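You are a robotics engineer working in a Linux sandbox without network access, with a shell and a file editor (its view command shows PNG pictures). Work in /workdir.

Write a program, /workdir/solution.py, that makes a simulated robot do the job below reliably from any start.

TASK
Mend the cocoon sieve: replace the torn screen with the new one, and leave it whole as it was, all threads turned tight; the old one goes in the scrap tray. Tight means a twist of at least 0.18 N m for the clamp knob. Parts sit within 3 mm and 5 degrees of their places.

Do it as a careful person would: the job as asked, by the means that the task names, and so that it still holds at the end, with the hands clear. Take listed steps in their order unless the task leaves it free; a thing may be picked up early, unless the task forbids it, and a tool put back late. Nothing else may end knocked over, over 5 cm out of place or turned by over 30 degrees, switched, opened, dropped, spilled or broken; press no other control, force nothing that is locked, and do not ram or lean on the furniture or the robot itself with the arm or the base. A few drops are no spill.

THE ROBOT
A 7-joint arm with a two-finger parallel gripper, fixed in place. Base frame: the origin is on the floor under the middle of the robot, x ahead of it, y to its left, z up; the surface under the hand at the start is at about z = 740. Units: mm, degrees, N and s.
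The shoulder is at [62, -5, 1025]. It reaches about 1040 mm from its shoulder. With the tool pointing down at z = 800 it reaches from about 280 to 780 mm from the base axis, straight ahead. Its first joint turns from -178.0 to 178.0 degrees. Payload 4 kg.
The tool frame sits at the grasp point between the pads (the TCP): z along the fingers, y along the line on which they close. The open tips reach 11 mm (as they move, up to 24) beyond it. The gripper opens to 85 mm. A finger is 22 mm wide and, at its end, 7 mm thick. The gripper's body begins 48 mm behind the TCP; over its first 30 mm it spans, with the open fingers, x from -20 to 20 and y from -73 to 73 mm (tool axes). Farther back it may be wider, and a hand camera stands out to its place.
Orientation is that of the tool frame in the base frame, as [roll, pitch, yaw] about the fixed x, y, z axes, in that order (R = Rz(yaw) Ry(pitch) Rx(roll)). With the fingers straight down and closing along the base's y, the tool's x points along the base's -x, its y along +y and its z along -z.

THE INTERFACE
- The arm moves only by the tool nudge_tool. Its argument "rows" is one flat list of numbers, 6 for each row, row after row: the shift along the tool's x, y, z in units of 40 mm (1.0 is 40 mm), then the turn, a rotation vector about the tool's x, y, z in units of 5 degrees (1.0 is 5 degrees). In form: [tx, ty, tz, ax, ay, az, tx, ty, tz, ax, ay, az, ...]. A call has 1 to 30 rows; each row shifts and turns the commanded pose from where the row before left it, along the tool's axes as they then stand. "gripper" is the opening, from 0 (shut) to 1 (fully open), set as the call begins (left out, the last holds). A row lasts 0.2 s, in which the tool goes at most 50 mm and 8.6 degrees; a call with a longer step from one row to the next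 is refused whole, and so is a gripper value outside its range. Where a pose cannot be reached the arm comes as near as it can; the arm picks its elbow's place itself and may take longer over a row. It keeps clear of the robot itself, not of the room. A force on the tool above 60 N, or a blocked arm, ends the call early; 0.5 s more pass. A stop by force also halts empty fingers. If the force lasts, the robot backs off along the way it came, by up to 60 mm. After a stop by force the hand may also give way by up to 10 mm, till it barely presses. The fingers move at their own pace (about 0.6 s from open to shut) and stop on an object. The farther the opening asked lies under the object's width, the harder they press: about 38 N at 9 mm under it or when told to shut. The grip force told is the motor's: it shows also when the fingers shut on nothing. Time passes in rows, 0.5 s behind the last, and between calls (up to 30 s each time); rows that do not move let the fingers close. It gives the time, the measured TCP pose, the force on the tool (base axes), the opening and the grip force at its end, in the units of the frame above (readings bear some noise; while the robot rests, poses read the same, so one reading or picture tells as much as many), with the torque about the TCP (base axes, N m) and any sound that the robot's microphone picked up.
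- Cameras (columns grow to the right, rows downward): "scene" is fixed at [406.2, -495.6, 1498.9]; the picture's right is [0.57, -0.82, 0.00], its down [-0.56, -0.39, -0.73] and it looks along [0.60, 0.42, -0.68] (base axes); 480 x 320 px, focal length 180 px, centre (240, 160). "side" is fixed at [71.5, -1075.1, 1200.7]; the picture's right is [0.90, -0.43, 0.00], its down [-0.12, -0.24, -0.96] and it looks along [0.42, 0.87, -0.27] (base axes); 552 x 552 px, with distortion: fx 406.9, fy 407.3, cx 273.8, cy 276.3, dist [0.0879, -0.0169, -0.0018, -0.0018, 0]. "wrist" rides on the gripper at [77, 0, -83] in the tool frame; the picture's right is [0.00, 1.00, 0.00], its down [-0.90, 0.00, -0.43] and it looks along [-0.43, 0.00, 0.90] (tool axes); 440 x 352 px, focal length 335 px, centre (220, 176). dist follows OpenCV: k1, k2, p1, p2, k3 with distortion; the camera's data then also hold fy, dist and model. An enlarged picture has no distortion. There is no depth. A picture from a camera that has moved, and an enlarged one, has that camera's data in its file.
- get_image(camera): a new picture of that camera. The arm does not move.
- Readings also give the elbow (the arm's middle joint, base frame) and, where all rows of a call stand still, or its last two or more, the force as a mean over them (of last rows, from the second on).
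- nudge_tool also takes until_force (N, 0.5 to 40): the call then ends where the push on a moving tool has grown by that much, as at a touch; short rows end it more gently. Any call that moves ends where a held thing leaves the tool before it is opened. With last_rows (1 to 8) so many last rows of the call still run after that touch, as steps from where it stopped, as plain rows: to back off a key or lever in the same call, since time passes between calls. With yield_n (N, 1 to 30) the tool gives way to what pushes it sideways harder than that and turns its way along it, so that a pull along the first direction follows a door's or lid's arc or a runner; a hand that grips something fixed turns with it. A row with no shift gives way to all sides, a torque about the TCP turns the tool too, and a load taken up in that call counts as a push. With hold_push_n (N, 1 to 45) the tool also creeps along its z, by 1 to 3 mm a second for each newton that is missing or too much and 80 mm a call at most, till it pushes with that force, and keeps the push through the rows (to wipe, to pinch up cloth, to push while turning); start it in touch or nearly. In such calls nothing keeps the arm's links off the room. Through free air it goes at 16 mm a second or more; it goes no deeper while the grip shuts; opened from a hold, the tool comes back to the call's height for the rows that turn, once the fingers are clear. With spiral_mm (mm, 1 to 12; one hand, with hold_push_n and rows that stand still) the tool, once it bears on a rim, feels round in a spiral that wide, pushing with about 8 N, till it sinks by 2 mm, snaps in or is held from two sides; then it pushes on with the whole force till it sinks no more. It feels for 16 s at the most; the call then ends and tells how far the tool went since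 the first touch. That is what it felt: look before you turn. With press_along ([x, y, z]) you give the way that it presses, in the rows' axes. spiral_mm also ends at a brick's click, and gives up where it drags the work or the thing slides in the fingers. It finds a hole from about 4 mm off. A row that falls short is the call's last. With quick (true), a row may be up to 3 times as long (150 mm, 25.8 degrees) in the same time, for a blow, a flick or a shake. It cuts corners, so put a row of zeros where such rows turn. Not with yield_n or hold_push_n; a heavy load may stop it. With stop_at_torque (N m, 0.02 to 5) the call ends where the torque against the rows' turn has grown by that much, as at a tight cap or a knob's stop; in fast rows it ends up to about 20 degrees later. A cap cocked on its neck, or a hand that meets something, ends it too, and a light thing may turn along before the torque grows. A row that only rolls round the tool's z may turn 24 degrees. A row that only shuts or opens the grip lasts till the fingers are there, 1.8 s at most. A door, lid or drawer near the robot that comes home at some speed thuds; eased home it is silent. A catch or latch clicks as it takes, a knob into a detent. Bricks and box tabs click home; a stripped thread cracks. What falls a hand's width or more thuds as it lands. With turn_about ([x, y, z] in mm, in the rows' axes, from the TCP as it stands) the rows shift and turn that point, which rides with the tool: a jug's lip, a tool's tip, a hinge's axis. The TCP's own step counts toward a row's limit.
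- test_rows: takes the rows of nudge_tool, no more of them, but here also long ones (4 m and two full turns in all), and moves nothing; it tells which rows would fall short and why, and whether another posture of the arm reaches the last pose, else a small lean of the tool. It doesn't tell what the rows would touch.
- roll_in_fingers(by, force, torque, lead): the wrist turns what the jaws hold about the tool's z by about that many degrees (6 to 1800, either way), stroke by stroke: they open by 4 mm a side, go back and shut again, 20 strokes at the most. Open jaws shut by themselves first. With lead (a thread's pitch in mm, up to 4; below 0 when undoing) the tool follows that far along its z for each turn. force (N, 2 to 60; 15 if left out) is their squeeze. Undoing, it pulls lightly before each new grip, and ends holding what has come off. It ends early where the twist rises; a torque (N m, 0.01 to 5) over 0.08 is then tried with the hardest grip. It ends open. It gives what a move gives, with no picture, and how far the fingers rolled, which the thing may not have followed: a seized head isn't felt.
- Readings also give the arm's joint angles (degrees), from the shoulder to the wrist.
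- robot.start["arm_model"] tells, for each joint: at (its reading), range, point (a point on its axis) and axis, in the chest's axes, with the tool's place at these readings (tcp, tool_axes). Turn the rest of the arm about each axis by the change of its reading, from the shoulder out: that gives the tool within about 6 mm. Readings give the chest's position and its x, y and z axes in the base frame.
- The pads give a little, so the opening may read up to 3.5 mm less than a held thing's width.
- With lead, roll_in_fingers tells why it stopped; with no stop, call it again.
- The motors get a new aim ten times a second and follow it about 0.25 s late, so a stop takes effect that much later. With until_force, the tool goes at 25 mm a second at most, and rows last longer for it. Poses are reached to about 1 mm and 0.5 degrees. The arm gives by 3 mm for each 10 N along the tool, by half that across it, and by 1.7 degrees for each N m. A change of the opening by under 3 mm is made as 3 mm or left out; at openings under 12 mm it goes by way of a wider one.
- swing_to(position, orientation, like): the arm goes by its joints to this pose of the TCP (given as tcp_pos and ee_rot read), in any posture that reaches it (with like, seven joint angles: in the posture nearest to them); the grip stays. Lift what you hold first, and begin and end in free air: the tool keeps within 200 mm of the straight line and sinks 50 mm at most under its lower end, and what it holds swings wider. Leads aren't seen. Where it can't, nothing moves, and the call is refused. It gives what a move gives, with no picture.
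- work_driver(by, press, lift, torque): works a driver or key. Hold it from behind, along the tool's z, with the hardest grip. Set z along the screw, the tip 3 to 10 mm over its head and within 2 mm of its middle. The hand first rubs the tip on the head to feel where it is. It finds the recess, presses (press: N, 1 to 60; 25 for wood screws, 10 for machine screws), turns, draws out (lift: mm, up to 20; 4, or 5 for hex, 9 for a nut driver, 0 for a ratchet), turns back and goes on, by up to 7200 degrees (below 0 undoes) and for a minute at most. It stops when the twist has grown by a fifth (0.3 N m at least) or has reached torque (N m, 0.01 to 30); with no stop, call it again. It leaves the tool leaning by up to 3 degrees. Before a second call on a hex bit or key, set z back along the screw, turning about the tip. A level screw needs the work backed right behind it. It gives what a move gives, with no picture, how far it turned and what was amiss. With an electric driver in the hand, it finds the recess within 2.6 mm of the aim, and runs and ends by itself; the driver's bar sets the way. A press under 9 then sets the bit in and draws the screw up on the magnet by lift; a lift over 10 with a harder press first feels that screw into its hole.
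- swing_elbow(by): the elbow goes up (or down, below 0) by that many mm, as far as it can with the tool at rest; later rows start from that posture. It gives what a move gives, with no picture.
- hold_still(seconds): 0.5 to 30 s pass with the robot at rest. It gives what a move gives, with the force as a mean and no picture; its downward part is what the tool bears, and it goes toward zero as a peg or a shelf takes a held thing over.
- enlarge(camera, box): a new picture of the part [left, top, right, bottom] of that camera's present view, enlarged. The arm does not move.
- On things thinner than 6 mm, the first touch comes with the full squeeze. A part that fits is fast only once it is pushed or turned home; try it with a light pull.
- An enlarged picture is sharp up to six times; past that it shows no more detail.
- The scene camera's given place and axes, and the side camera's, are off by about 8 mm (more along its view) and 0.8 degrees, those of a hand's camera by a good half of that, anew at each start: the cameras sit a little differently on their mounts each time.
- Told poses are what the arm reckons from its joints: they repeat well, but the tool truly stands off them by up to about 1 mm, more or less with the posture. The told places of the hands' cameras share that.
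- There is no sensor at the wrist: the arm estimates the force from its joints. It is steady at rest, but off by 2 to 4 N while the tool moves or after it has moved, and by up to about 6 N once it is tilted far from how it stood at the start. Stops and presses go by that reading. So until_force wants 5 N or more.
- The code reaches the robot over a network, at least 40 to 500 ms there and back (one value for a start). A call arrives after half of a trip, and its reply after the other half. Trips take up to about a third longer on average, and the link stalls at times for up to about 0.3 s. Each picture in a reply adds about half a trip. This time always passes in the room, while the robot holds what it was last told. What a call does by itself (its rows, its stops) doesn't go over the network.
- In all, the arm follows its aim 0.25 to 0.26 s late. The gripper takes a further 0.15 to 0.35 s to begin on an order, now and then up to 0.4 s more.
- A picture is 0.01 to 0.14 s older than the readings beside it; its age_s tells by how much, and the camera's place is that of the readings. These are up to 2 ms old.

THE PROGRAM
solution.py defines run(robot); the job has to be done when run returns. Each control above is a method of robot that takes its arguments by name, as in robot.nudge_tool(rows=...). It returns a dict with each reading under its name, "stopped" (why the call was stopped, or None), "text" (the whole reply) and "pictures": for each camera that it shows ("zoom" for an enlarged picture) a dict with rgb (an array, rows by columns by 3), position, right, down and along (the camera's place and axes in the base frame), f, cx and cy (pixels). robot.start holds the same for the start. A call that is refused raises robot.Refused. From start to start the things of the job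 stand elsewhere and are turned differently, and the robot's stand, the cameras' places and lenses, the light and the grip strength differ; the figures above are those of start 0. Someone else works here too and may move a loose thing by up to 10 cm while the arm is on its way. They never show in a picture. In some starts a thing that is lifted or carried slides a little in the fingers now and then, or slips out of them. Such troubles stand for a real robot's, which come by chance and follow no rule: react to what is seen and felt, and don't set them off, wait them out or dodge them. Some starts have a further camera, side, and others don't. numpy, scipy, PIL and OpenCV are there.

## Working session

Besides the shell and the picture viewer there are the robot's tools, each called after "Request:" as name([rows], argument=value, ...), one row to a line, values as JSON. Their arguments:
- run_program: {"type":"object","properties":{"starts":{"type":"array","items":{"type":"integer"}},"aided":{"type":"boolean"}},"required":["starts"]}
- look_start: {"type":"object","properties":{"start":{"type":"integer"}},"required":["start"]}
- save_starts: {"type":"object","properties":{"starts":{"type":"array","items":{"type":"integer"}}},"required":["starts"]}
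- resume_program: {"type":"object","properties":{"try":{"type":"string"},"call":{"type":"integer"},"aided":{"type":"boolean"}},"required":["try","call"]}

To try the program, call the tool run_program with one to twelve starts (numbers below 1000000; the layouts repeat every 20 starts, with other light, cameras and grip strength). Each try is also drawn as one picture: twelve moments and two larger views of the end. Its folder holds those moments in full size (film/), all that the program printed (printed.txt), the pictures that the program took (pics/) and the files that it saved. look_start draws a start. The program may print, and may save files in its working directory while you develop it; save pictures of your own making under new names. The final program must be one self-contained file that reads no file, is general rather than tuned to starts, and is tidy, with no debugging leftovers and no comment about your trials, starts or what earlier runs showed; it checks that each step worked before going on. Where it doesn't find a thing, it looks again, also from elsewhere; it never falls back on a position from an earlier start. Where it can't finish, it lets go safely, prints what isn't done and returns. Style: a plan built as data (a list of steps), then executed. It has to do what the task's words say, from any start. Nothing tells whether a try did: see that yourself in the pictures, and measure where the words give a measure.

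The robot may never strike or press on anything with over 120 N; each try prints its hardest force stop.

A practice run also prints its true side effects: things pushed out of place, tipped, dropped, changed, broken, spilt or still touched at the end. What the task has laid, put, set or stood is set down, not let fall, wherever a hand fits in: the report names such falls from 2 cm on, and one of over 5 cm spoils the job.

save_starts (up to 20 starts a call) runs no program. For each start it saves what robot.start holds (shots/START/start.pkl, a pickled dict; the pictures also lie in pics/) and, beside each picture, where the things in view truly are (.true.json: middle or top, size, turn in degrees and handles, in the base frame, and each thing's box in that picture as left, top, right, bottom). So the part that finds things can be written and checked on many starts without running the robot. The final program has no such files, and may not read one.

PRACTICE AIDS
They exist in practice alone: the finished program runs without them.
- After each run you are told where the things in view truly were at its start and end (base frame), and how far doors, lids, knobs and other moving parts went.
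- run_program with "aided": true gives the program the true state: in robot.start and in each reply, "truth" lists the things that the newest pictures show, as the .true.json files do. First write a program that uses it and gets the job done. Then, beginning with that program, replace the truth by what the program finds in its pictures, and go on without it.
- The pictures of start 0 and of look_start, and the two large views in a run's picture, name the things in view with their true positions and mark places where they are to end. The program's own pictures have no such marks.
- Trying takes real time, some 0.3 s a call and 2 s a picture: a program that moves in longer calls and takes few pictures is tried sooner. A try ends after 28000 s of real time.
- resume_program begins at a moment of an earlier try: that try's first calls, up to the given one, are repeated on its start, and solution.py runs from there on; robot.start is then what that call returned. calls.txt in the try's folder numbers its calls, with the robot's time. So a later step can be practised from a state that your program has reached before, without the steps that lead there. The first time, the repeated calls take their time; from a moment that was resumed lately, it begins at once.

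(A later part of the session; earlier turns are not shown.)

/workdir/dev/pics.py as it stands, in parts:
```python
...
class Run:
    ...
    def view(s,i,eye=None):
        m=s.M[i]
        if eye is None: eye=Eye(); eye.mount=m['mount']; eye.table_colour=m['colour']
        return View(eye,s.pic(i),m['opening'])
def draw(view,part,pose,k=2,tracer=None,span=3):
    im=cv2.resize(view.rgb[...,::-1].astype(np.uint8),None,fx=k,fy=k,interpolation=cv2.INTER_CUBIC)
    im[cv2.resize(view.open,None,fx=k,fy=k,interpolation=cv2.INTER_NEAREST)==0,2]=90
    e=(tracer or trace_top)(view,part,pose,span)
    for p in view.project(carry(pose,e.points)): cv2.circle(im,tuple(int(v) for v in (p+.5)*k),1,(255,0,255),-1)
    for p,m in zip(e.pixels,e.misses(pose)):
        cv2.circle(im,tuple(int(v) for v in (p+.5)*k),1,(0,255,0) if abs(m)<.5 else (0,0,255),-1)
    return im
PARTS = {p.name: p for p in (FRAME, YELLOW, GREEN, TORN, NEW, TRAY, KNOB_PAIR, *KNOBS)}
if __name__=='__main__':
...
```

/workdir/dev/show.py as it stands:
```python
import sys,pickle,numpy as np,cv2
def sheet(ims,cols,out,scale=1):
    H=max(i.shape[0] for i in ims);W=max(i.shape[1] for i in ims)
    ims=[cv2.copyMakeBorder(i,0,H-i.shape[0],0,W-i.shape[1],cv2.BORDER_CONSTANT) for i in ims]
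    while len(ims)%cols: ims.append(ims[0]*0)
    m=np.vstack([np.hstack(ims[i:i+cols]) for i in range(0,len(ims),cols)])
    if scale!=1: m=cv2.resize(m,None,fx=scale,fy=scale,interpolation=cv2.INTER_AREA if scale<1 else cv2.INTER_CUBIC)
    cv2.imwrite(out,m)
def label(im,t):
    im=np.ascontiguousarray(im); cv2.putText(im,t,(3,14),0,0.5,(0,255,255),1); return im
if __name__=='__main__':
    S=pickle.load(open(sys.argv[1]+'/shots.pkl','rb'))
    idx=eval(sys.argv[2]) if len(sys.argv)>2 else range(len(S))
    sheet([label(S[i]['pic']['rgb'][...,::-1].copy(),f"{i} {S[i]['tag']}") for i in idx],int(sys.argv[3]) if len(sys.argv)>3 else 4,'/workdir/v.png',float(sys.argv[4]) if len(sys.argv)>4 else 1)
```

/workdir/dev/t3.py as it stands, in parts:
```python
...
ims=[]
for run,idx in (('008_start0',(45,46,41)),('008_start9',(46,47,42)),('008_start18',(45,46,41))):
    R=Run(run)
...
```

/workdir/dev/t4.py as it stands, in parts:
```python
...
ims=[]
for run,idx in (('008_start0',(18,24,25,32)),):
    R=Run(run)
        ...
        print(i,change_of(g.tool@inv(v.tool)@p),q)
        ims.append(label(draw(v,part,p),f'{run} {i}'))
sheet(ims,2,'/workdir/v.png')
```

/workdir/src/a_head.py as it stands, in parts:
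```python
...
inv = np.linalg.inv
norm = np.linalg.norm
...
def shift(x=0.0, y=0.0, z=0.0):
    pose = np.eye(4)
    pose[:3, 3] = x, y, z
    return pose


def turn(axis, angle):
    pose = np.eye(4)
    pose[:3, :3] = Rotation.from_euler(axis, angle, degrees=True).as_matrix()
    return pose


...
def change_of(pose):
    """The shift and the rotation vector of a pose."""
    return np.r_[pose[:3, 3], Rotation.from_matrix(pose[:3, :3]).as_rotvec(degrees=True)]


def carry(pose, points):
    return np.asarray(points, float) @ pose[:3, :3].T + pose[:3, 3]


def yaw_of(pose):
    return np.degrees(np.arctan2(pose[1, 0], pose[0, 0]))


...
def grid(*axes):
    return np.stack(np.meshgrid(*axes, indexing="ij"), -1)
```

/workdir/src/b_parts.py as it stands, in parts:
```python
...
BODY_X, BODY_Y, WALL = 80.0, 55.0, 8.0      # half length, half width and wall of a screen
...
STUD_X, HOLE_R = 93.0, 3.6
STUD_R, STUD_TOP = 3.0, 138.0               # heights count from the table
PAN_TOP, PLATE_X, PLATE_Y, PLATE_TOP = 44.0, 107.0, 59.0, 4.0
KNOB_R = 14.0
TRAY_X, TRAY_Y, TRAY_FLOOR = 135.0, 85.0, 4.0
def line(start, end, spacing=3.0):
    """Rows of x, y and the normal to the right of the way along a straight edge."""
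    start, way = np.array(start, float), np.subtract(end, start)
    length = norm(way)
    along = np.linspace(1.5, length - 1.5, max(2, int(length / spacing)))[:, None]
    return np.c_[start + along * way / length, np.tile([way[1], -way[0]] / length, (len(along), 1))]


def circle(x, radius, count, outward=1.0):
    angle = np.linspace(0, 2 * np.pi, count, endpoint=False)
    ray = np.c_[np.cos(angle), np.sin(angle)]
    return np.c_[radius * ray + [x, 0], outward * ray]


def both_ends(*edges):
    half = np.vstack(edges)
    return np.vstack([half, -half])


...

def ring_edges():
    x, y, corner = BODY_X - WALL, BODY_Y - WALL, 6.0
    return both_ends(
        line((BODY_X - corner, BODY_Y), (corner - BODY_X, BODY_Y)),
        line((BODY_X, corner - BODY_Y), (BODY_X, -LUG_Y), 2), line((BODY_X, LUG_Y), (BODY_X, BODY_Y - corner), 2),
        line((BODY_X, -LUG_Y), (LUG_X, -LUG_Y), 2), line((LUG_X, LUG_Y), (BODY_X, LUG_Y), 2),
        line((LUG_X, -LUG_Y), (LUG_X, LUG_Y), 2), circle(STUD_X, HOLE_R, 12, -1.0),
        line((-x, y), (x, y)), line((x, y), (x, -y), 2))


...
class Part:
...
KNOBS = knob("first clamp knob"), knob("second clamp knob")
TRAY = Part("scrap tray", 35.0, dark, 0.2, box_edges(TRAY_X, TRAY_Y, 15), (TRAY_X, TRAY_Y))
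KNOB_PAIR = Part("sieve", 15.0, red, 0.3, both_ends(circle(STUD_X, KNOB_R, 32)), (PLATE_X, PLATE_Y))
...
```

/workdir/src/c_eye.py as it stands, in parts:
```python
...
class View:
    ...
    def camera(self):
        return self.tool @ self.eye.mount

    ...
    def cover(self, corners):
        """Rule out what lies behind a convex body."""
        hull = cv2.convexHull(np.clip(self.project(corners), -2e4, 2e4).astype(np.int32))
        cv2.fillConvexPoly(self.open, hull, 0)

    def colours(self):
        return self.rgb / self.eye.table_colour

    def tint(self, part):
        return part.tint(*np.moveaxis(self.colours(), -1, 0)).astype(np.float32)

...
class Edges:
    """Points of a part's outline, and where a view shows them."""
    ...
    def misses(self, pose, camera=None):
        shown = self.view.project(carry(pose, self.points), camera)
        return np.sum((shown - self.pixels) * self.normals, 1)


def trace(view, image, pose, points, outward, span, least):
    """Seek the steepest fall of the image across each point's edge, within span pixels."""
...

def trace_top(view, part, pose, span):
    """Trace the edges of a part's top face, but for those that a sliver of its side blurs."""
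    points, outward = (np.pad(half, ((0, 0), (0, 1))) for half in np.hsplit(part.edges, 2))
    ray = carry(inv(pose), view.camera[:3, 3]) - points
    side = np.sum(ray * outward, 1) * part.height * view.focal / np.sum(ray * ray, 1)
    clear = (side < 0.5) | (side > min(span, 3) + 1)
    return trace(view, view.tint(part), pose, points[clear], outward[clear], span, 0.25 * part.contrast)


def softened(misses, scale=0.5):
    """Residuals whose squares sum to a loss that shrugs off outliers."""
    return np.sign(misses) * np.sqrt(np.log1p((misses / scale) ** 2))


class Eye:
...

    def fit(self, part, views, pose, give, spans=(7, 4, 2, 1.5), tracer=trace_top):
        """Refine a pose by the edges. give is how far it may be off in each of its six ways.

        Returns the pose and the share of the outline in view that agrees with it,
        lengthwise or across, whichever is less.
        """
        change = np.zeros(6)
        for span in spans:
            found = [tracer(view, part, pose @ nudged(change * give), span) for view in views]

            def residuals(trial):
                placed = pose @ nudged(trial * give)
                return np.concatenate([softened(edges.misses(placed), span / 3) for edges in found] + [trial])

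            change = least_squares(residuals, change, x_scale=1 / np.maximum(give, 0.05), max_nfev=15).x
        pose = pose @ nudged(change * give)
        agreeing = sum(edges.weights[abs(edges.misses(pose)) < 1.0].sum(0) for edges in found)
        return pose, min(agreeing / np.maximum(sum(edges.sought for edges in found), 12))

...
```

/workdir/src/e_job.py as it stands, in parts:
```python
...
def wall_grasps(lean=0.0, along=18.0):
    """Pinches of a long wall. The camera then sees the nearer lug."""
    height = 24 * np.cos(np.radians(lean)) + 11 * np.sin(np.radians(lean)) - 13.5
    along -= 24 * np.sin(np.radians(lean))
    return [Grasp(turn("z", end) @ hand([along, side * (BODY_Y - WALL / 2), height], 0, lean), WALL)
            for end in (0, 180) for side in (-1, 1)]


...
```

View /workdir/v.png

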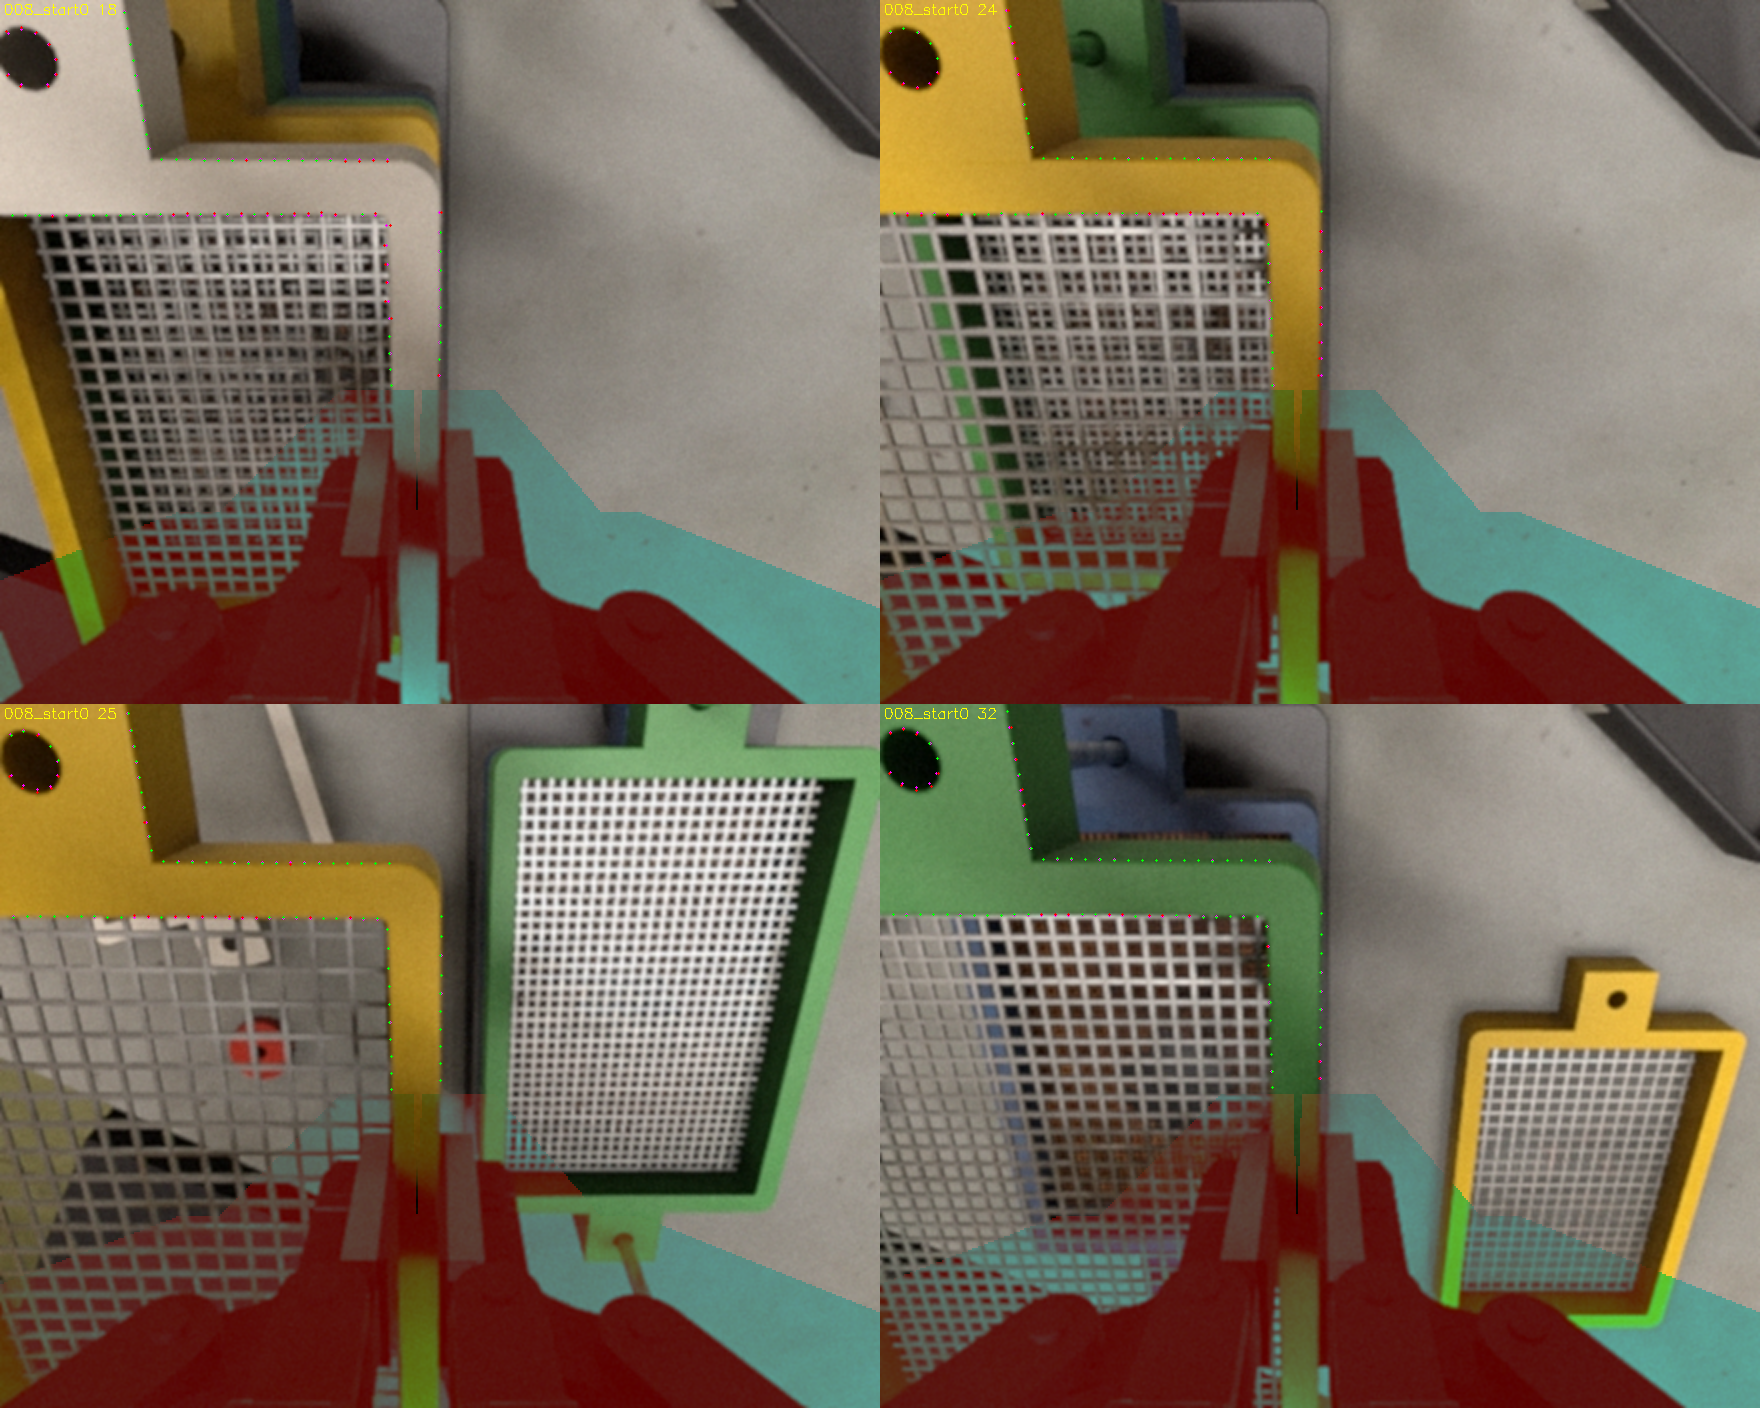

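```bash
cd /workdir; python3 - <<'E'
s=open('src/b_parts.py').read()
s=s.replace("PAN_TOP, PLATE_X, PLATE_Y, PLATE_TOP = 44.0, 107.0, 59.0, 4.0","PAN_TOP, PAN_WALL, PLATE_X, PLATE_Y = 44.0, 4.0, 107.0, 59.0")
s=s.replace("""def ring_edges():
    x, y, corner = BODY_X - WALL, BODY_Y - WALL, 6.0
    return both_ends(""","""def inner_edges(wall):
    x, y = BODY_X - wall, BODY_Y - wall
    return both_ends(line((-x, y), (x, y)), line((x, y), (x, -y), 2))


def ring_edges(corner=6.0):
    return np.vstack([inner_edges(WALL), both_ends(""")
s=s.replace("""circle(STUD_X, HOLE_R, 12, -1.0),
        line((-x, y), (x, y)), line((x, y), (x, -y), 2))""","""circle(STUD_X, HOLE_R, 12, -1.0))])""")
s=s.replace("""TRAY = Part(""","""PAN = Part("sieve pan", PAN_TOP, lambda r, g, b: (r + g + b) / 3, 0.25, inner_edges(PAN_WALL), (PLATE_X, PLATE_Y))
TRAY = Part(""")
open('src/b_parts.py','w').write(s)
s=open('src/c_eye.py').read()
s=s.replace("""    clear = (side < 0.5) | (side > min(span, 3) + 1)
""","""    clear = side > min(span, 3) + 1
    if part is not PAN:         # the pan's rim stands out from its shaded walls alone
        clear |= side < 0.5
""")
s=s.replace("""    def colours(self):""","""    def cover_part(self, part, pose):
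        for x, y in ((BODY_X, BODY_Y), (LUG_X, LUG_Y)) if part not in KNOBS else (part.half,):
            self.cover(carry(pose, grid([-x - 1, x + 1], [-y - 1, y + 1], [0, -part.height]).reshape(-1, 3)))

    def colours(self):""")
open('src/c_eye.py','w').write(s)
E
sed -i 's/TRAY, KNOB_PAIR, \*KNOBS/TRAY, PAN, KNOB_PAIR, *KNOBS/' dev/pics.py dev/tail.py
cat > dev/t5.py <<'E'
from pics import *
ims=[]
for run in ('008_start0','008_start9','008_start18'):
    R=Run(run); ref=[m for m in R.M if m['tag'].startswith('look<unscrew')][0]['pan']; print(run, ref[:3,3],yaw_of(ref))
    for i,m in enumerate(R.M):
        if m['kw'].get('box') or m['kw']['camera']!='wrist' or i<16: continue
        v=R.view(i)
        if m['tag'] not in('look','look<take_off'): continue
        top=PARTS[m['stack'][-1]] if m['stack'] else PAN
        h=44+sum(PARTS[n].height for n in m['stack'])
        s=''
        if m['held']:
            part=PARTS[m['held']]
            g=min(wall_grasps(),key=lambda g:norm(change_of(g.tool@m['in_hand'])))
            p,q=v.eye.fit(part,[v],v.tool@inv(g.tool),np.array([3,1,1,0,0,.5]),(8,4,2,1.5))
            s=f'held {change_of(g.tool@inv(v.tool)@p)} {q:.2f}'
            v.cover_part(part,p)
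        P=ref@shift(0,0,h)
        if norm(v.tool[:2,3]-P[:2,3])>200: continue
        p,q=v.eye.fit(top,[v],P,np.array([5,5,.7 if top is not PAN else .1,0.0,0.0,3]))
        print('  ',i,m['tag'][5:].ljust(9),top.name.ljust(14),change_of(inv(P)@p)[[0,1,2,5]],f'{q:.2f}','off',carry(inv(P),v.tool[:3,3]).round(),s)
        if top is PAN and run!='008_start9': ims.append(label(draw(v,top,p,1),f'{run} {i}'))
sheet(ims,5,'/workdir/v.png',.8)
E
cd dev; python3 t5.py
```

```text
008_start0 [371.91  46.13 739.8 ] 28.967497666732093
   16 take_off  clamp frame    [0.15 0.47 0.7  0.03] 0.97 off [ 17. -52.  70.] 
   19           yellow screen  [-0.02  0.51  0.14  0.04] 1.00 off [ 3. 75. 95.] held [ 0.74 -0.02  0.53  0.   -0.   -0.27] 0.91
   20           yellow screen  [-0.06  0.58  0.25  0.1 ] 0.99 off [  2.  74. 145.] held [ 0.78  0.1   0.47 -0.   -0.   -0.36] 0.91
   22 take_off  yellow screen  [0.38 0.17 0.16 0.05] 0.97 off [ 19. -51.  74.] 
   25           green screen   [-0.21  0.02  0.14  0.01] 0.94 off [  4.  74. 117.] held [ 0.59  0.01 -0.55 -0.   -0.   -0.23] 0.96
   26           green screen   [-0.31  0.31 -0.21  0.  ] 0.95 off [  3.  74. 167.] held [ 0.59  0.04 -0.63 -0.    0.   -0.25] 1.00
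   27           green screen   [ 0.23  0.67  0.66 -0.02] 0.93 off [ 29.  49. 116.] held [ 0.55  0.11 -0.82  0.    0.   -0.25] 0.97
   30 take_off  green screen   [ 0.41  0.04  0.2  -0.06] 0.94 off [ 18. -50.  96.] 
   33           torn screen    [-0.47 -0.07 -0.11  0.02] 0.99 off [  3.  74. 139.] held [ 0.93 -0.02 -0.47 -0.   -0.   -0.27] 0.99
   34           torn screen    [-0.57  0.14 -0.61 -0.02] 0.98 off [  5.  74. 189.] held [ 0.92 -0.01 -0.54  0.   -0.   -0.28] 0.97
   36 take_off  torn screen    [ 0.04  0.27 -0.03  0.01] 0.94 off [ 17. -50. 119.] 
   39           sieve pan      [-0.28  0.11  0.    0.12] 1.00 off [  2.  75. 161.] held [ 0.97  0.07 -0.26  0.   -0.   -0.29] 0.92
   40           sieve pan      [-0.58  0.3   0.    0.07] 1.00 off [  2.  73. 211.] held [ 0.97  0.08 -0.29  0.   -0.   -0.31] 0.93
   41           sieve pan      [-0.44  0.25  0.    0.09] 1.00 off [ 27.  49. 160.] held [ 0.95  0.11 -0.38 -0.    0.   -0.33] 0.96
   45           sieve pan      [ 0.1   0.28 -0.03  0.13] 1.00 off [ -1.  -0. 216.] 
   46           sieve pan      [-0.52  0.52 -0.06  0.11] 1.00 off [  1.   0. 216.] 
008_start9 [436.81  36.89 739.9 ] 35.64756385524913
   16 take_off  clamp frame    [ 0.43  0.7   0.74 -0.09] 0.88 off [ 17. -51.  71.] 
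   19           yellow screen  [-0.86  0.46  0.94 -0.09] 1.00 off [ 3. 74. 95.] held [-0.18 -0.03  0.36 -0.    0.   -0.43] 0.74
   20           yellow screen  [-0.6   0.62  1.01 -0.13] 0.99 off [  4.  74. 145.] held [-0.19  0.07  0.22  0.    0.   -0.48] 0.73
   22 take_off  yellow screen  [ 0.55  0.63  0.8  -0.07] 0.95 off [ 20. -51.  75.] 
   25           green screen   [-0.86  0.05  0.74 -0.18] 1.00 off [  4.  75. 117.] held [ 0.05  0.13 -0.21  0.    0.   -0.53] 0.94
   26           green screen   [-1.04  0.15  0.42 -0.17] 0.99 off [  5.  74. 167.] held [ 0.1   0.18 -0.2   0.    0.   -0.59] 0.94
   27           green screen   [-0.7   0.09  0.27 -0.11] 0.95 off [ 29.  49. 116.] held [ 0.08  0.15 -0.16  0.   -0.   -0.57] 0.94
   30 take_off  green screen   [ 0.5   0.21  0.73 -0.17] 0.96 off [ 18. -50.  97.] 
   33           torn screen    [-1.1  -0.12  0.71 -0.28] 1.00 off [  4.  74. 139.] held [ 0.25  0.04  0.08  0.   -0.   -0.44] 1.00
   34           torn screen    [-0.65  0.24  0.64 -0.25] 1.00 off [  5.  73. 190.] held [ 0.26  0.04  0.11  0.    0.   -0.46] 1.00
   36 take_off  torn screen    [ 0.77  0.46  0.66 -0.27] 0.95 off [ 18. -50. 120.] 
   39           sieve pan      [-1.58 -0.62  0.   -0.21] 1.00 off [  5.  74. 161.] held [-1.49  0.18 -0.06  0.   -0.   -0.55] 0.90
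   40           sieve pan      [-1.4  -0.01  0.   -0.16] 1.00 off [  6.  74. 212.] held [-1.42  0.31 -0.02 -0.    0.   -0.67] 0.94
   41           sieve pan      [-1.48 -0.18  0.   -0.19] 0.83 off [ 31.  50. 160.] held [-1.51  0.3  -0.21  0.    0.   -0.61] 0.90
   45           sieve pan      [-0.45  0.57  0.18 -0.19] 1.00 off [  2.   0. 216.] 
   46           sieve pan      [-0.33  0.94  0.28 -0.27] 1.00 off [  2.   1. 216.] 
008_start18 [ 386.11 -255.6   739.6 ] 52.27712720552762
   16 take_off  clamp frame    [ 0.81 -0.19  0.26  0.  ] 0.91 off [-17.  50.  71.] 
   19           yellow screen  [ 0.72 -0.22  0.3  -0.02] 1.00 off [ -1. -74.  96.] held [-0.66 -0.3   1.03  0.    0.   -0.29] 0.69
   20           yellow screen  [ 0.47 -0.39  0.2  -0.01] 0.96 off [ -2. -76. 145.] held [-0.72  0.02  1.4  -0.   -0.   -0.18] 0.71
   22 take_off  yellow screen  [ 0.71 -0.14 -0.34 -0.02] 0.96 off [-16.  51.  75.] 
   25           green screen   [ 0.64 -0.35  0.07  0.06] 0.99 off [ -2. -75. 117.] held [-0.82  0.17 -0.36  0.    0.   -0.05] 0.91
   26           green screen   [ 0.72 -0.35 -0.29  0.01] 0.93 off [ -2. -74. 168.] held [-0.73  0.06 -0.72 -0.    0.   -0.02] 0.90
   27           green screen   [ 0.75 -0.66  0.86 -0.02] 0.95 off [-26. -49. 116.] held [-0.57 -0.08 -1.27 -0.   -0.    0.02] 0.92
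   30 take_off  green screen   [ 0.76 -0.44 -0.09  0.02] 0.96 off [-17.  49.  96.] 
   33           torn screen    [ 1.06 -0.75 -0.15  0.13] 0.99 off [ -1. -75. 139.] held [-0.78  0.2  -0.64 -0.   -0.   -0.02] 0.95
   34           torn screen    [ 1.13 -0.66 -0.6   0.14] 0.98 off [ -2. -74. 190.] held [-0.76  0.17 -0.69  0.   -0.   -0.02] 0.95
   36 take_off  torn screen    [ 0.9  -0.88  0.06  0.11] 0.98 off [-16.  50. 121.] 
   39           sieve pan      [ 0.73 -0.85  0.    0.11] 1.00 off [ -2. -75. 161.] held [-1.04 -0.07  0.48 -0.    0.   -0.04] 0.75
   40           sieve pan      [ 0.86 -0.45  0.    0.01] 1.00 off [ -2. -74. 211.] held [-0.83 -0.39 -0.37 -0.    0.   -0.07] 0.60
   41           sieve pan      [ 0.73 -0.47  0.    0.07] 1.00 off [-27. -50. 161.] held [-0.9  -0.12 -0.02 -0.   -0.    0.02] 0.60
   45           sieve pan      [ 1.22 -0.42 -0.02  0.01] 1.00 off [  1.  -2. 215.] 
   46           sieve pan      [ 1.29 -0.65  0.02  0.09] 1.00 off [  1.  -1. 217.] 
```

```bash
cd /workdir/dev; cat > t6.py <<'E'
from pics import *
ims=[]
for run,idx in (('008_start5',(10,11,12,13)),('008_start9',(10,11,12,13))):
    R=Run(run)
    for i in idx:
        v=R.view(i);m=R.M[i];part=KNOBS[0]
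        if m['held']: p=v.tool@m['in_hand']
        else:
            k=[carry(m['pan'],[x,0,141]) for x in(-93,93)];p=shift(*min(k,key=lambda q:norm(q-v.tool[:3,3])))
        p,q=v.eye.fit(part,[v],p,np.array([3,3,1,0,0,0.]))
        ims.append(label(draw(v,part,p,2,span=1.5)[100:600,190:690],f'{run} {i} {q:.2f}'))
sheet(ims,4,'/workdir/v.png',.9)
import os
for n in range(20):
    T=json.load(open(glob.glob(f'/workdir/shots/{n}/pics/*scene.true.json')[0]))
    T=T if isinstance(T,list) else T.get('things',T)
    D={t['name']:t for t in T}
    def pol(c): return f'{np.hypot(c[0]-60,c[1]):4.0f} {np.degrees(np.arctan2(c[1],c[0]-60)):4.0f}'
    out=f'{n:2d}'
    for k in('sieve pan','new screen','scrap tray'):
        t=D.get(k)
        if t: c=t.get('centre') or t.get('top'); out+=f' | {k[:5]} {pol(c)} yaw {t["yaw"]:5.0f}'
    print(out)
E
python3 t6.py
```

```text
 0 | sieve  316    8 yaw  -151 | new s  685  -32 yaw   -86 | scrap  566    1 yaw   -99
 1 | sieve  623  -15 yaw   173 | new s  762  -27 yaw   -85 | scrap  667   11 yaw   -85
 2 | sieve  556  -30 yaw  -164 | new s  889  -40 yaw   -98 | scrap  597    7 yaw  -108
 3 | sieve  405   -3 yaw  -177 | new s  834  -40 yaw   -90 | scrap  650   -0 yaw   -86
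 4 | sieve  509   15 yaw   170 | new s  758  -26 yaw  -103 | scrap  734   10 yaw   -90
 5 | sieve  417  -17 yaw  -172 | new s  793  -37 yaw   -91 | scrap  623   -1 yaw   -89
 6 | sieve  458  -19 yaw  -147 | new s  851  -34 yaw   -91 | scrap  696    3 yaw  -105
 7 | sieve  506    6 yaw  -171 | new s  885  -32 yaw   -97 | scrap  747    8 yaw   -86
 8 | sieve  438   -6 yaw   167 | new s  835  -35 yaw   -90 | scrap  690   -7 yaw  -102
 9 | sieve  380    6 yaw  -144 | new s  779  -32 yaw   -93 | scrap  667   13 yaw   -86
10 | sieve  563  -31 yaw   135 | new s  778  -43 yaw   -85 | scrap  561    5 yaw  -100
11 | sieve  697  -25 yaw   177 | new s  982  -37 yaw   -98 | scrap  680   -0 yaw  -111
12 | sieve  313  -12 yaw  -129 | new s  764  -32 yaw   -91 | scrap  589   -7 yaw   -64
13 | sieve  284   11 yaw  -139 | new s  741  -30 yaw   -93 | scrap  554   -1 yaw   -82
14 | sieve  542  -29 yaw   152 | new s  775  -41 yaw   -81 | scrap  589    3 yaw   -84
15 | sieve  619  -19 yaw   173 | new s  804  -34 yaw   -94 | scrap  645    9 yaw   -91
16 | sieve  619  -13 yaw   166 | new s  799  -29 yaw   -83 | scrap  674   15 yaw  -103
17 | sieve  512  -17 yaw  -169 | new s  791  -31 yaw   -96 | scrap  644   10 yaw   -72
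18 | sieve  415  -38 yaw  -128 | new s  812  -36 yaw   -83 | scrap  626    0 yaw  -106
19 | sieve  385   -7 yaw  -134 | new s  872  -33 yaw   -94 | scrap  660    4 yaw   -98
```

View /workdir/v.png

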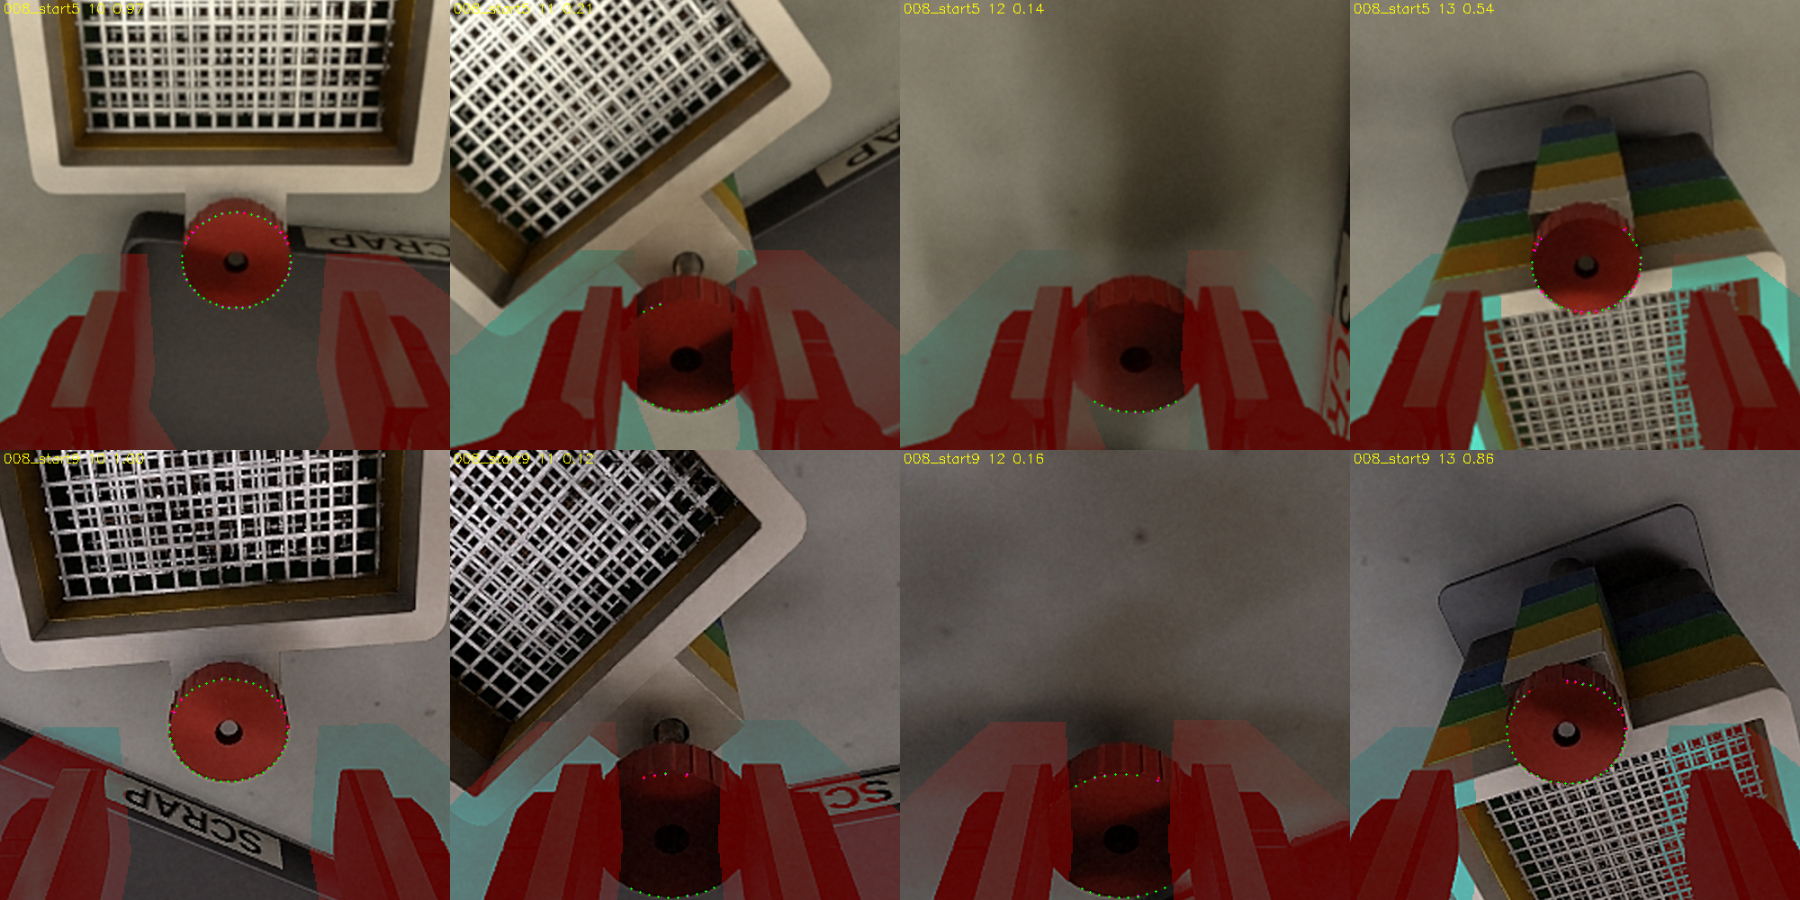

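```bash
cd /workdir; python3 - <<'E'
s=open('src/c_eye.py').read()
a=s.index('def trace_top'); b=s.index('def softened')
s=s[:a]+'''def trace_part(view, part, pose, span):
    """Trace a part's top face, but for edges that a sliver of its side blurs, or a knob's silhouette."""
    points, outward = (np.pad(half, ((0, 0), (0, 1))) for half in np.hsplit(part.edges, 2))
    ray = carry(inv(pose), view.camera[:3, 3]) - points
    side = np.sum(ray * outward, 1) * part.height * view.focal / np.sum(ray * ray, 1)
    image, clear = view.tint(part), side > min(span, 3) + 1
    if part in KNOBS:
        points[side > 0, 2] = -part.height
        image, clear = image / (view.colours()[..., 0] + 0.1), np.isfinite(side)
    elif part is not PAN:       # the pan's rim stands out from its shaded walls alone
        clear |= side < 0.5
    return trace(view, image, pose, points[clear], outward[clear], span, 0.25 * part.contrast)


'''+s[b:]
s=s.replace("spans=(7, 4, 2, 1.5), tracer=trace_top):","spans=(7, 4, 2, 1.5)):").replace("found = [tracer(view","found = [trace_part(view").replace("trace_top(","trace_part(")
s=s.replace("""        return pose, min(agreeing / np.maximum(sum(edges.sought for edges in found), 12))""","""        return pose, min(agreeing / np.maximum(sum(edges.sought for edges in found), len(part.edges) / 40))""")
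open('src/c_eye.py','w').write(s)
s=open('dev/pics.py').read().replace('trace_top','trace_part');open('dev/pics.py','w').write(s)
E
cd dev; cat > t6.py <<'E'
from pics import *
ims=[]
for run in ('008_start5','008_start9','008_start0','008_start18'):
    R=Run(run)
    for i in range(10,min(16,len(R.M))):
        v=R.view(i);m=R.M[i];part=KNOBS[0]
        if m['held']: p0=v.tool@shift(0,0,11)@turn('x',180);give=[3,1,3,0,0,0.]
        else:
            k=[carry(m['pan'],[x,0,141]) for x in(-93,93)];p0=shift(*min(k,key=lambda q:norm(q-v.tool[:3,3])));give=[3,3,3,0,0,0.]
        p,q=v.eye.fit(part,[v],p0,np.array(give),(12,6,3,1.5))
        print(run,i,m['held'],change_of(inv(p0)@p)[:3],round(q,2))
        ims.append(label(draw(v,part,p,2,span=1.5)[250:600,290:590],f'{run} {i} {q:.2f}'))
sheet(ims,6,'/workdir/v.png',.9)
E
python3 t6.py
```

```text
008_start5 10 None [ 4.63  0.54 -6.51] 0.73
008_start5 11 first clamp knob [-9.33  0.07 -9.8 ] 0.91
008_start5 12 first clamp knob [-9.05  0.23 -9.19] 0.9
008_start5 13 None [ 6.17 -0.3  -7.44] 0.72
008_start9 10 None [ 3.89  3.65 -4.94] 0.78
008_start9 11 first clamp knob [-6.91 -0.1  -7.67] 1.0
008_start9 12 first clamp knob [-6.92 -0.17 -7.63] 1.0
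008_start9 13 None [ 5.66  1.47 -4.1 ] 0.66
008_start9 14 second clamp knob [-5.27 -0.09 -7.59] 1.0
008_start9 15 second clamp knob [-5.47 -0.18 -7.74] 1.0
008_start0 10 None [ 5.2   3.89 -9.31] 0.84
008_start0 11 first clamp knob [-9.38  0.33 -9.57] 0.95
008_start0 12 first clamp knob [ -9.9    0.37 -10.02] 1.0
008_start0 13 None [ 7.42  2.04 -8.73] 0.66
008_start0 14 second clamp knob [-6.71  0.34 -8.03] 1.0
008_start0 15 second clamp knob [-7.85  0.41 -9.58] 1.0
008_start18 10 None [ 4.23 -0.07 -6.98] 0.67
008_start18 11 first clamp knob [-8.4  -0.26 -9.32] 1.0
008_start18 12 first clamp knob [-8.54 -0.2  -9.45] 1.0
008_start18 13 None [ 6.51 -2.16 -8.76] 0.78
008_start18 14 second clamp knob [ -7.75  -0.38 -10.97] 1.0
008_start18 15 second clamp knob [-6.43 -0.41 -9.57] 1.0
```

View /workdir/v.png

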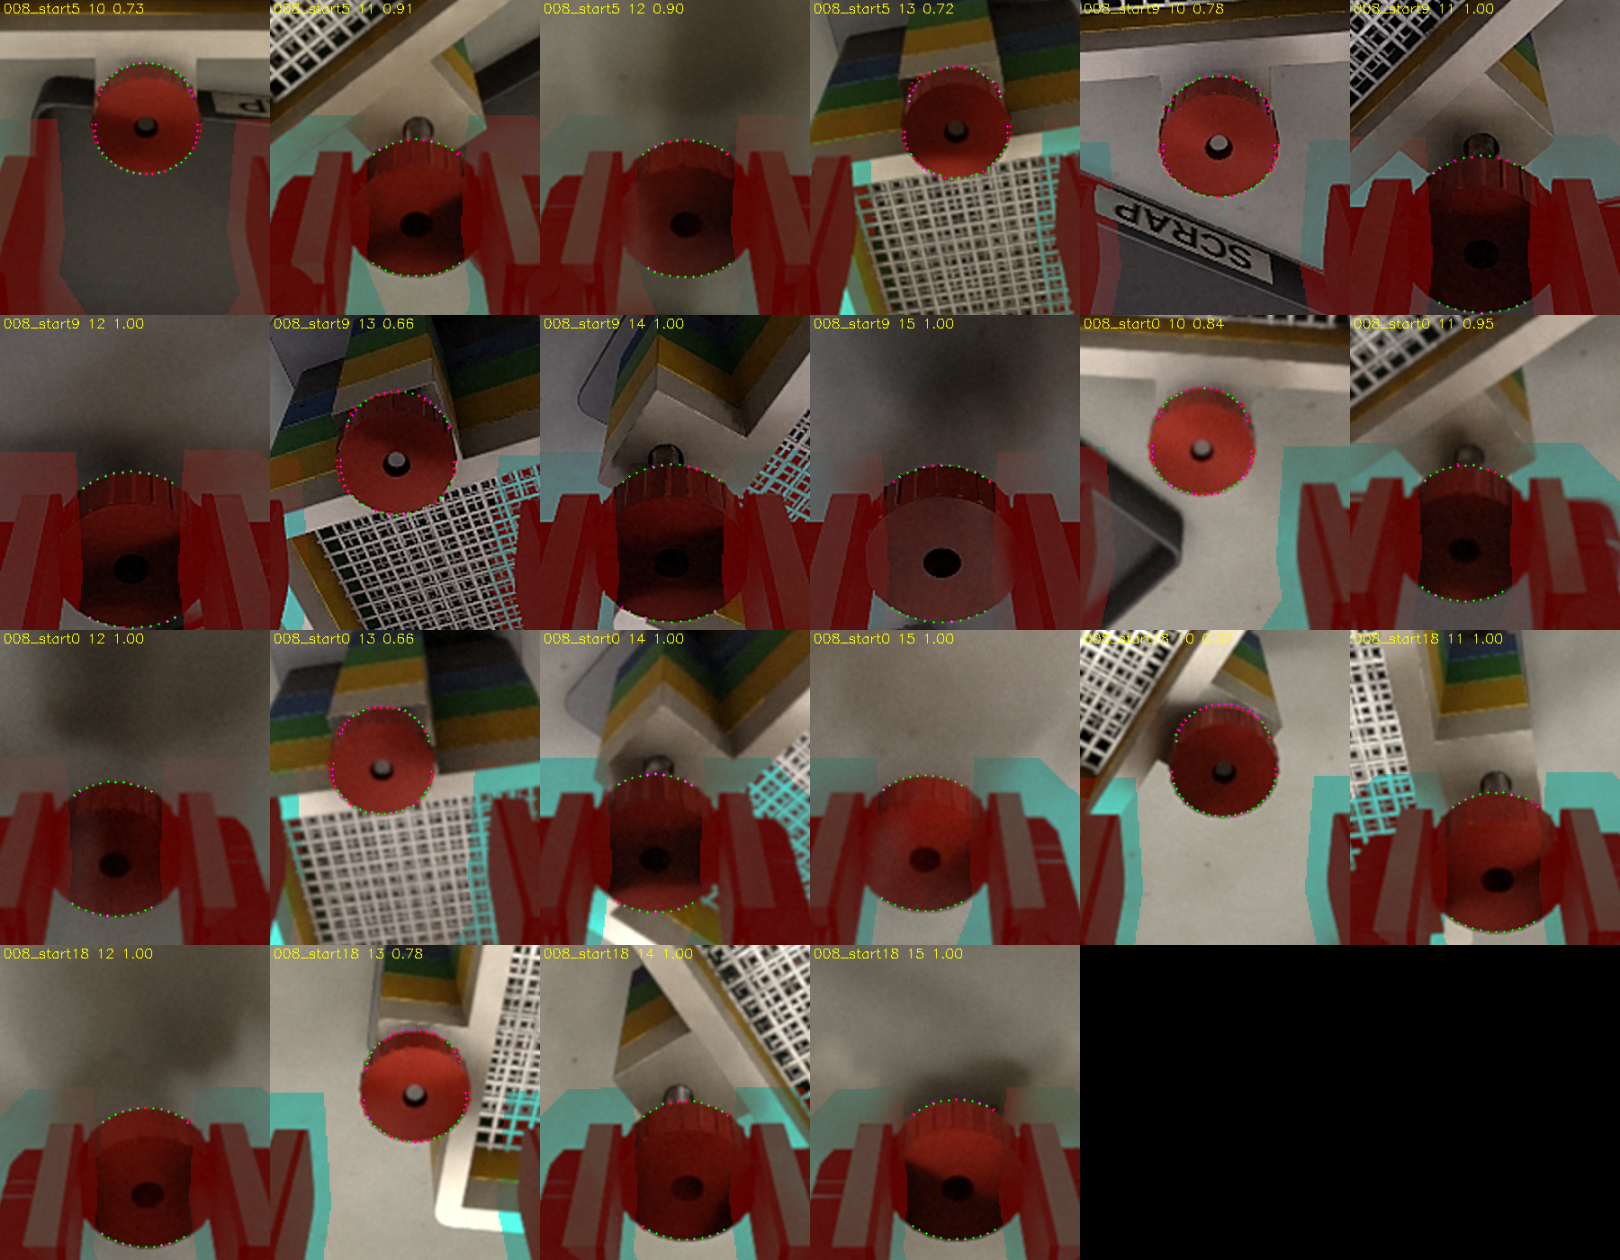

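```bash
cd /workdir; sed -i 's/points\[side > 0, 2\] = -part.height/points[side > 0, 2] = -KNOB_RIM/' src/c_eye.py; sed -i 's/^KNOB_R = 14.0/KNOB_R, KNOB_RIM = 14.0, 10.0               # radius and thickness of a knob'"'"'s knurled disc/' src/b_parts.py; cd dev; cat > t6.py <<'E'
import pics
from pics import *
for rim in (9,10,11):
  pics.KNOB_RIM=rim;out=[];out2=[]
  for run in ('008_start5','008_start9','008_start0','008_start18'):
    R=Run(run)
    for i in range(10,min(16,len(R.M))):
        v=R.view(i);m=R.M[i];part=KNOBS[0]
        if m['held']: p0=v.tool@shift(0,0,11)@turn('x',180);give=[3,1,3,0,0,0.]
        else:
            k=[carry(m['pan'],[x,0,141]) for x in(-93,93)];p0=shift(*min(k,key=lambda q:norm(q-v.tool[:3,3])));give=[3,3,3,0,0,0.]
        p,q=v.eye.fit(part,[v],p0,np.array(give),(12,6,3,1.5))
        (out2 if m['held'] else out).append(np.r_[change_of(inv(p0)@p)[:3],q])
  print(rim,'free z',np.array(out)[:,2],'q',np.array(out)[:,3]);print('   held x',np.array(out2)[:,0],'\n   z',np.array(out2)[:,2],'\n   q',np.array(out2)[:,3])
# hole radius
for run in ('008_start9','008_start0','008_start18'):
    R=Run(run)
    for i in (25,33,39):
        v=R.view(i);m=R.M[i];part=PARTS[m['held']]
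        g=min(wall_grasps(),key=lambda g:norm(change_of(g.tool@m['in_hand'])))
        p,q=v.eye.fit(part,[v],v.tool@inv(g.tool),np.array([3,1,1,0,0,.5]),(8,4,2,1.5))
        sx=np.sign(g.tool[0,3]); c=circle(sx*93,3.8,24,-1.)
        e=trace(v,v.tint(part),p,np.c_[c[:,:2],np.zeros(24)],np.c_[c[:,2:],np.zeros(24)],4,.03)
        f=lambda x: Edges(v,np.c_[(e.points[:,:2]-[sx*93,0])/3.8*x[2]+[sx*93+x[0],x[1]],np.zeros(len(e.points))],e.pixels,e.normals,0,0).misses(p)
        if len(e.points)>8: print(run,i,part.name,len(e.points),least_squares(f,[0,0,3.8]).x)
E
python3 t6.py
```

```text
9 free z [ 1.31  0.26  2.58  3.04 -1.41 -0.25 -1.65 -1.5 ] q [0.92 0.79 0.94 0.93 1.   0.95 0.87 1.  ]
   held x [-0.98 -0.72  1.3   1.48  2.69  2.67 -0.46 -0.66  2.04  1.02  0.95  0.73  1.17  2.57] 
   z [-0.82 -0.28  0.31  0.52  0.25  0.27 -0.32 -0.5   1.12 -0.31  0.07 -0.15 -1.82 -0.32] 
   q [1.   1.   0.89 1.   1.   1.   0.89 1.   0.89 1.   1.   1.   1.   1.  ]
10 free z [ 0.06 -0.94  1.36  2.01 -2.69 -1.6  -2.92 -2.75] q [0.96 0.75 0.98 0.89 1.   1.   0.88 1.  ]
   held x [-2.38 -2.14 -0.07  0.06  1.34  1.27 -1.92 -2.23  0.55 -0.48 -0.58 -0.76 -0.35  1.08] 
   z [-2.33 -1.81 -1.02 -0.85 -1.07 -1.11 -1.84 -2.14 -0.44 -1.88 -1.46 -1.63 -3.37 -1.86] 
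   q [1.   1.   0.95 1.   1.   1.   0.89 1.   1.   1.   1.   1.   1.   1.  ]
11 free z [-1.24 -2.23  0.2   0.95 -3.94 -2.8  -4.14 -4.  ] q [0.96 0.72 0.95 0.88 1.   0.96 0.92 0.96]
   held x [-3.79 -3.56 -1.5  -1.35  0.04 -0.08 -3.39 -3.75 -0.88 -1.99 -2.14 -2.33 -1.89 -0.48] 
   z [-3.85 -3.34 -2.4  -2.23 -2.35 -2.44 -3.35 -3.72 -1.93 -3.44 -3.02 -3.21 -4.95 -3.47] 
   q [1.   1.   0.95 1.   1.   1.   0.95 1.   0.89 1.   1.   1.   1.   1.  ]
008_start0 25 yellow screen 19 [-0.11  0.21  3.75]
008_start0 33 green screen 19 [-0.17  0.17  3.76]
008_start0 39 torn screen 18 [-0.11  0.11  3.77]
008_start18 25 yellow screen 24 [ 0.2  -0.14  3.76]
008_start18 33 green screen 24 [ 0.18 -0.08  3.75]
008_start18 39 torn screen 24 [ 0.26 -0.01  3.82]
```

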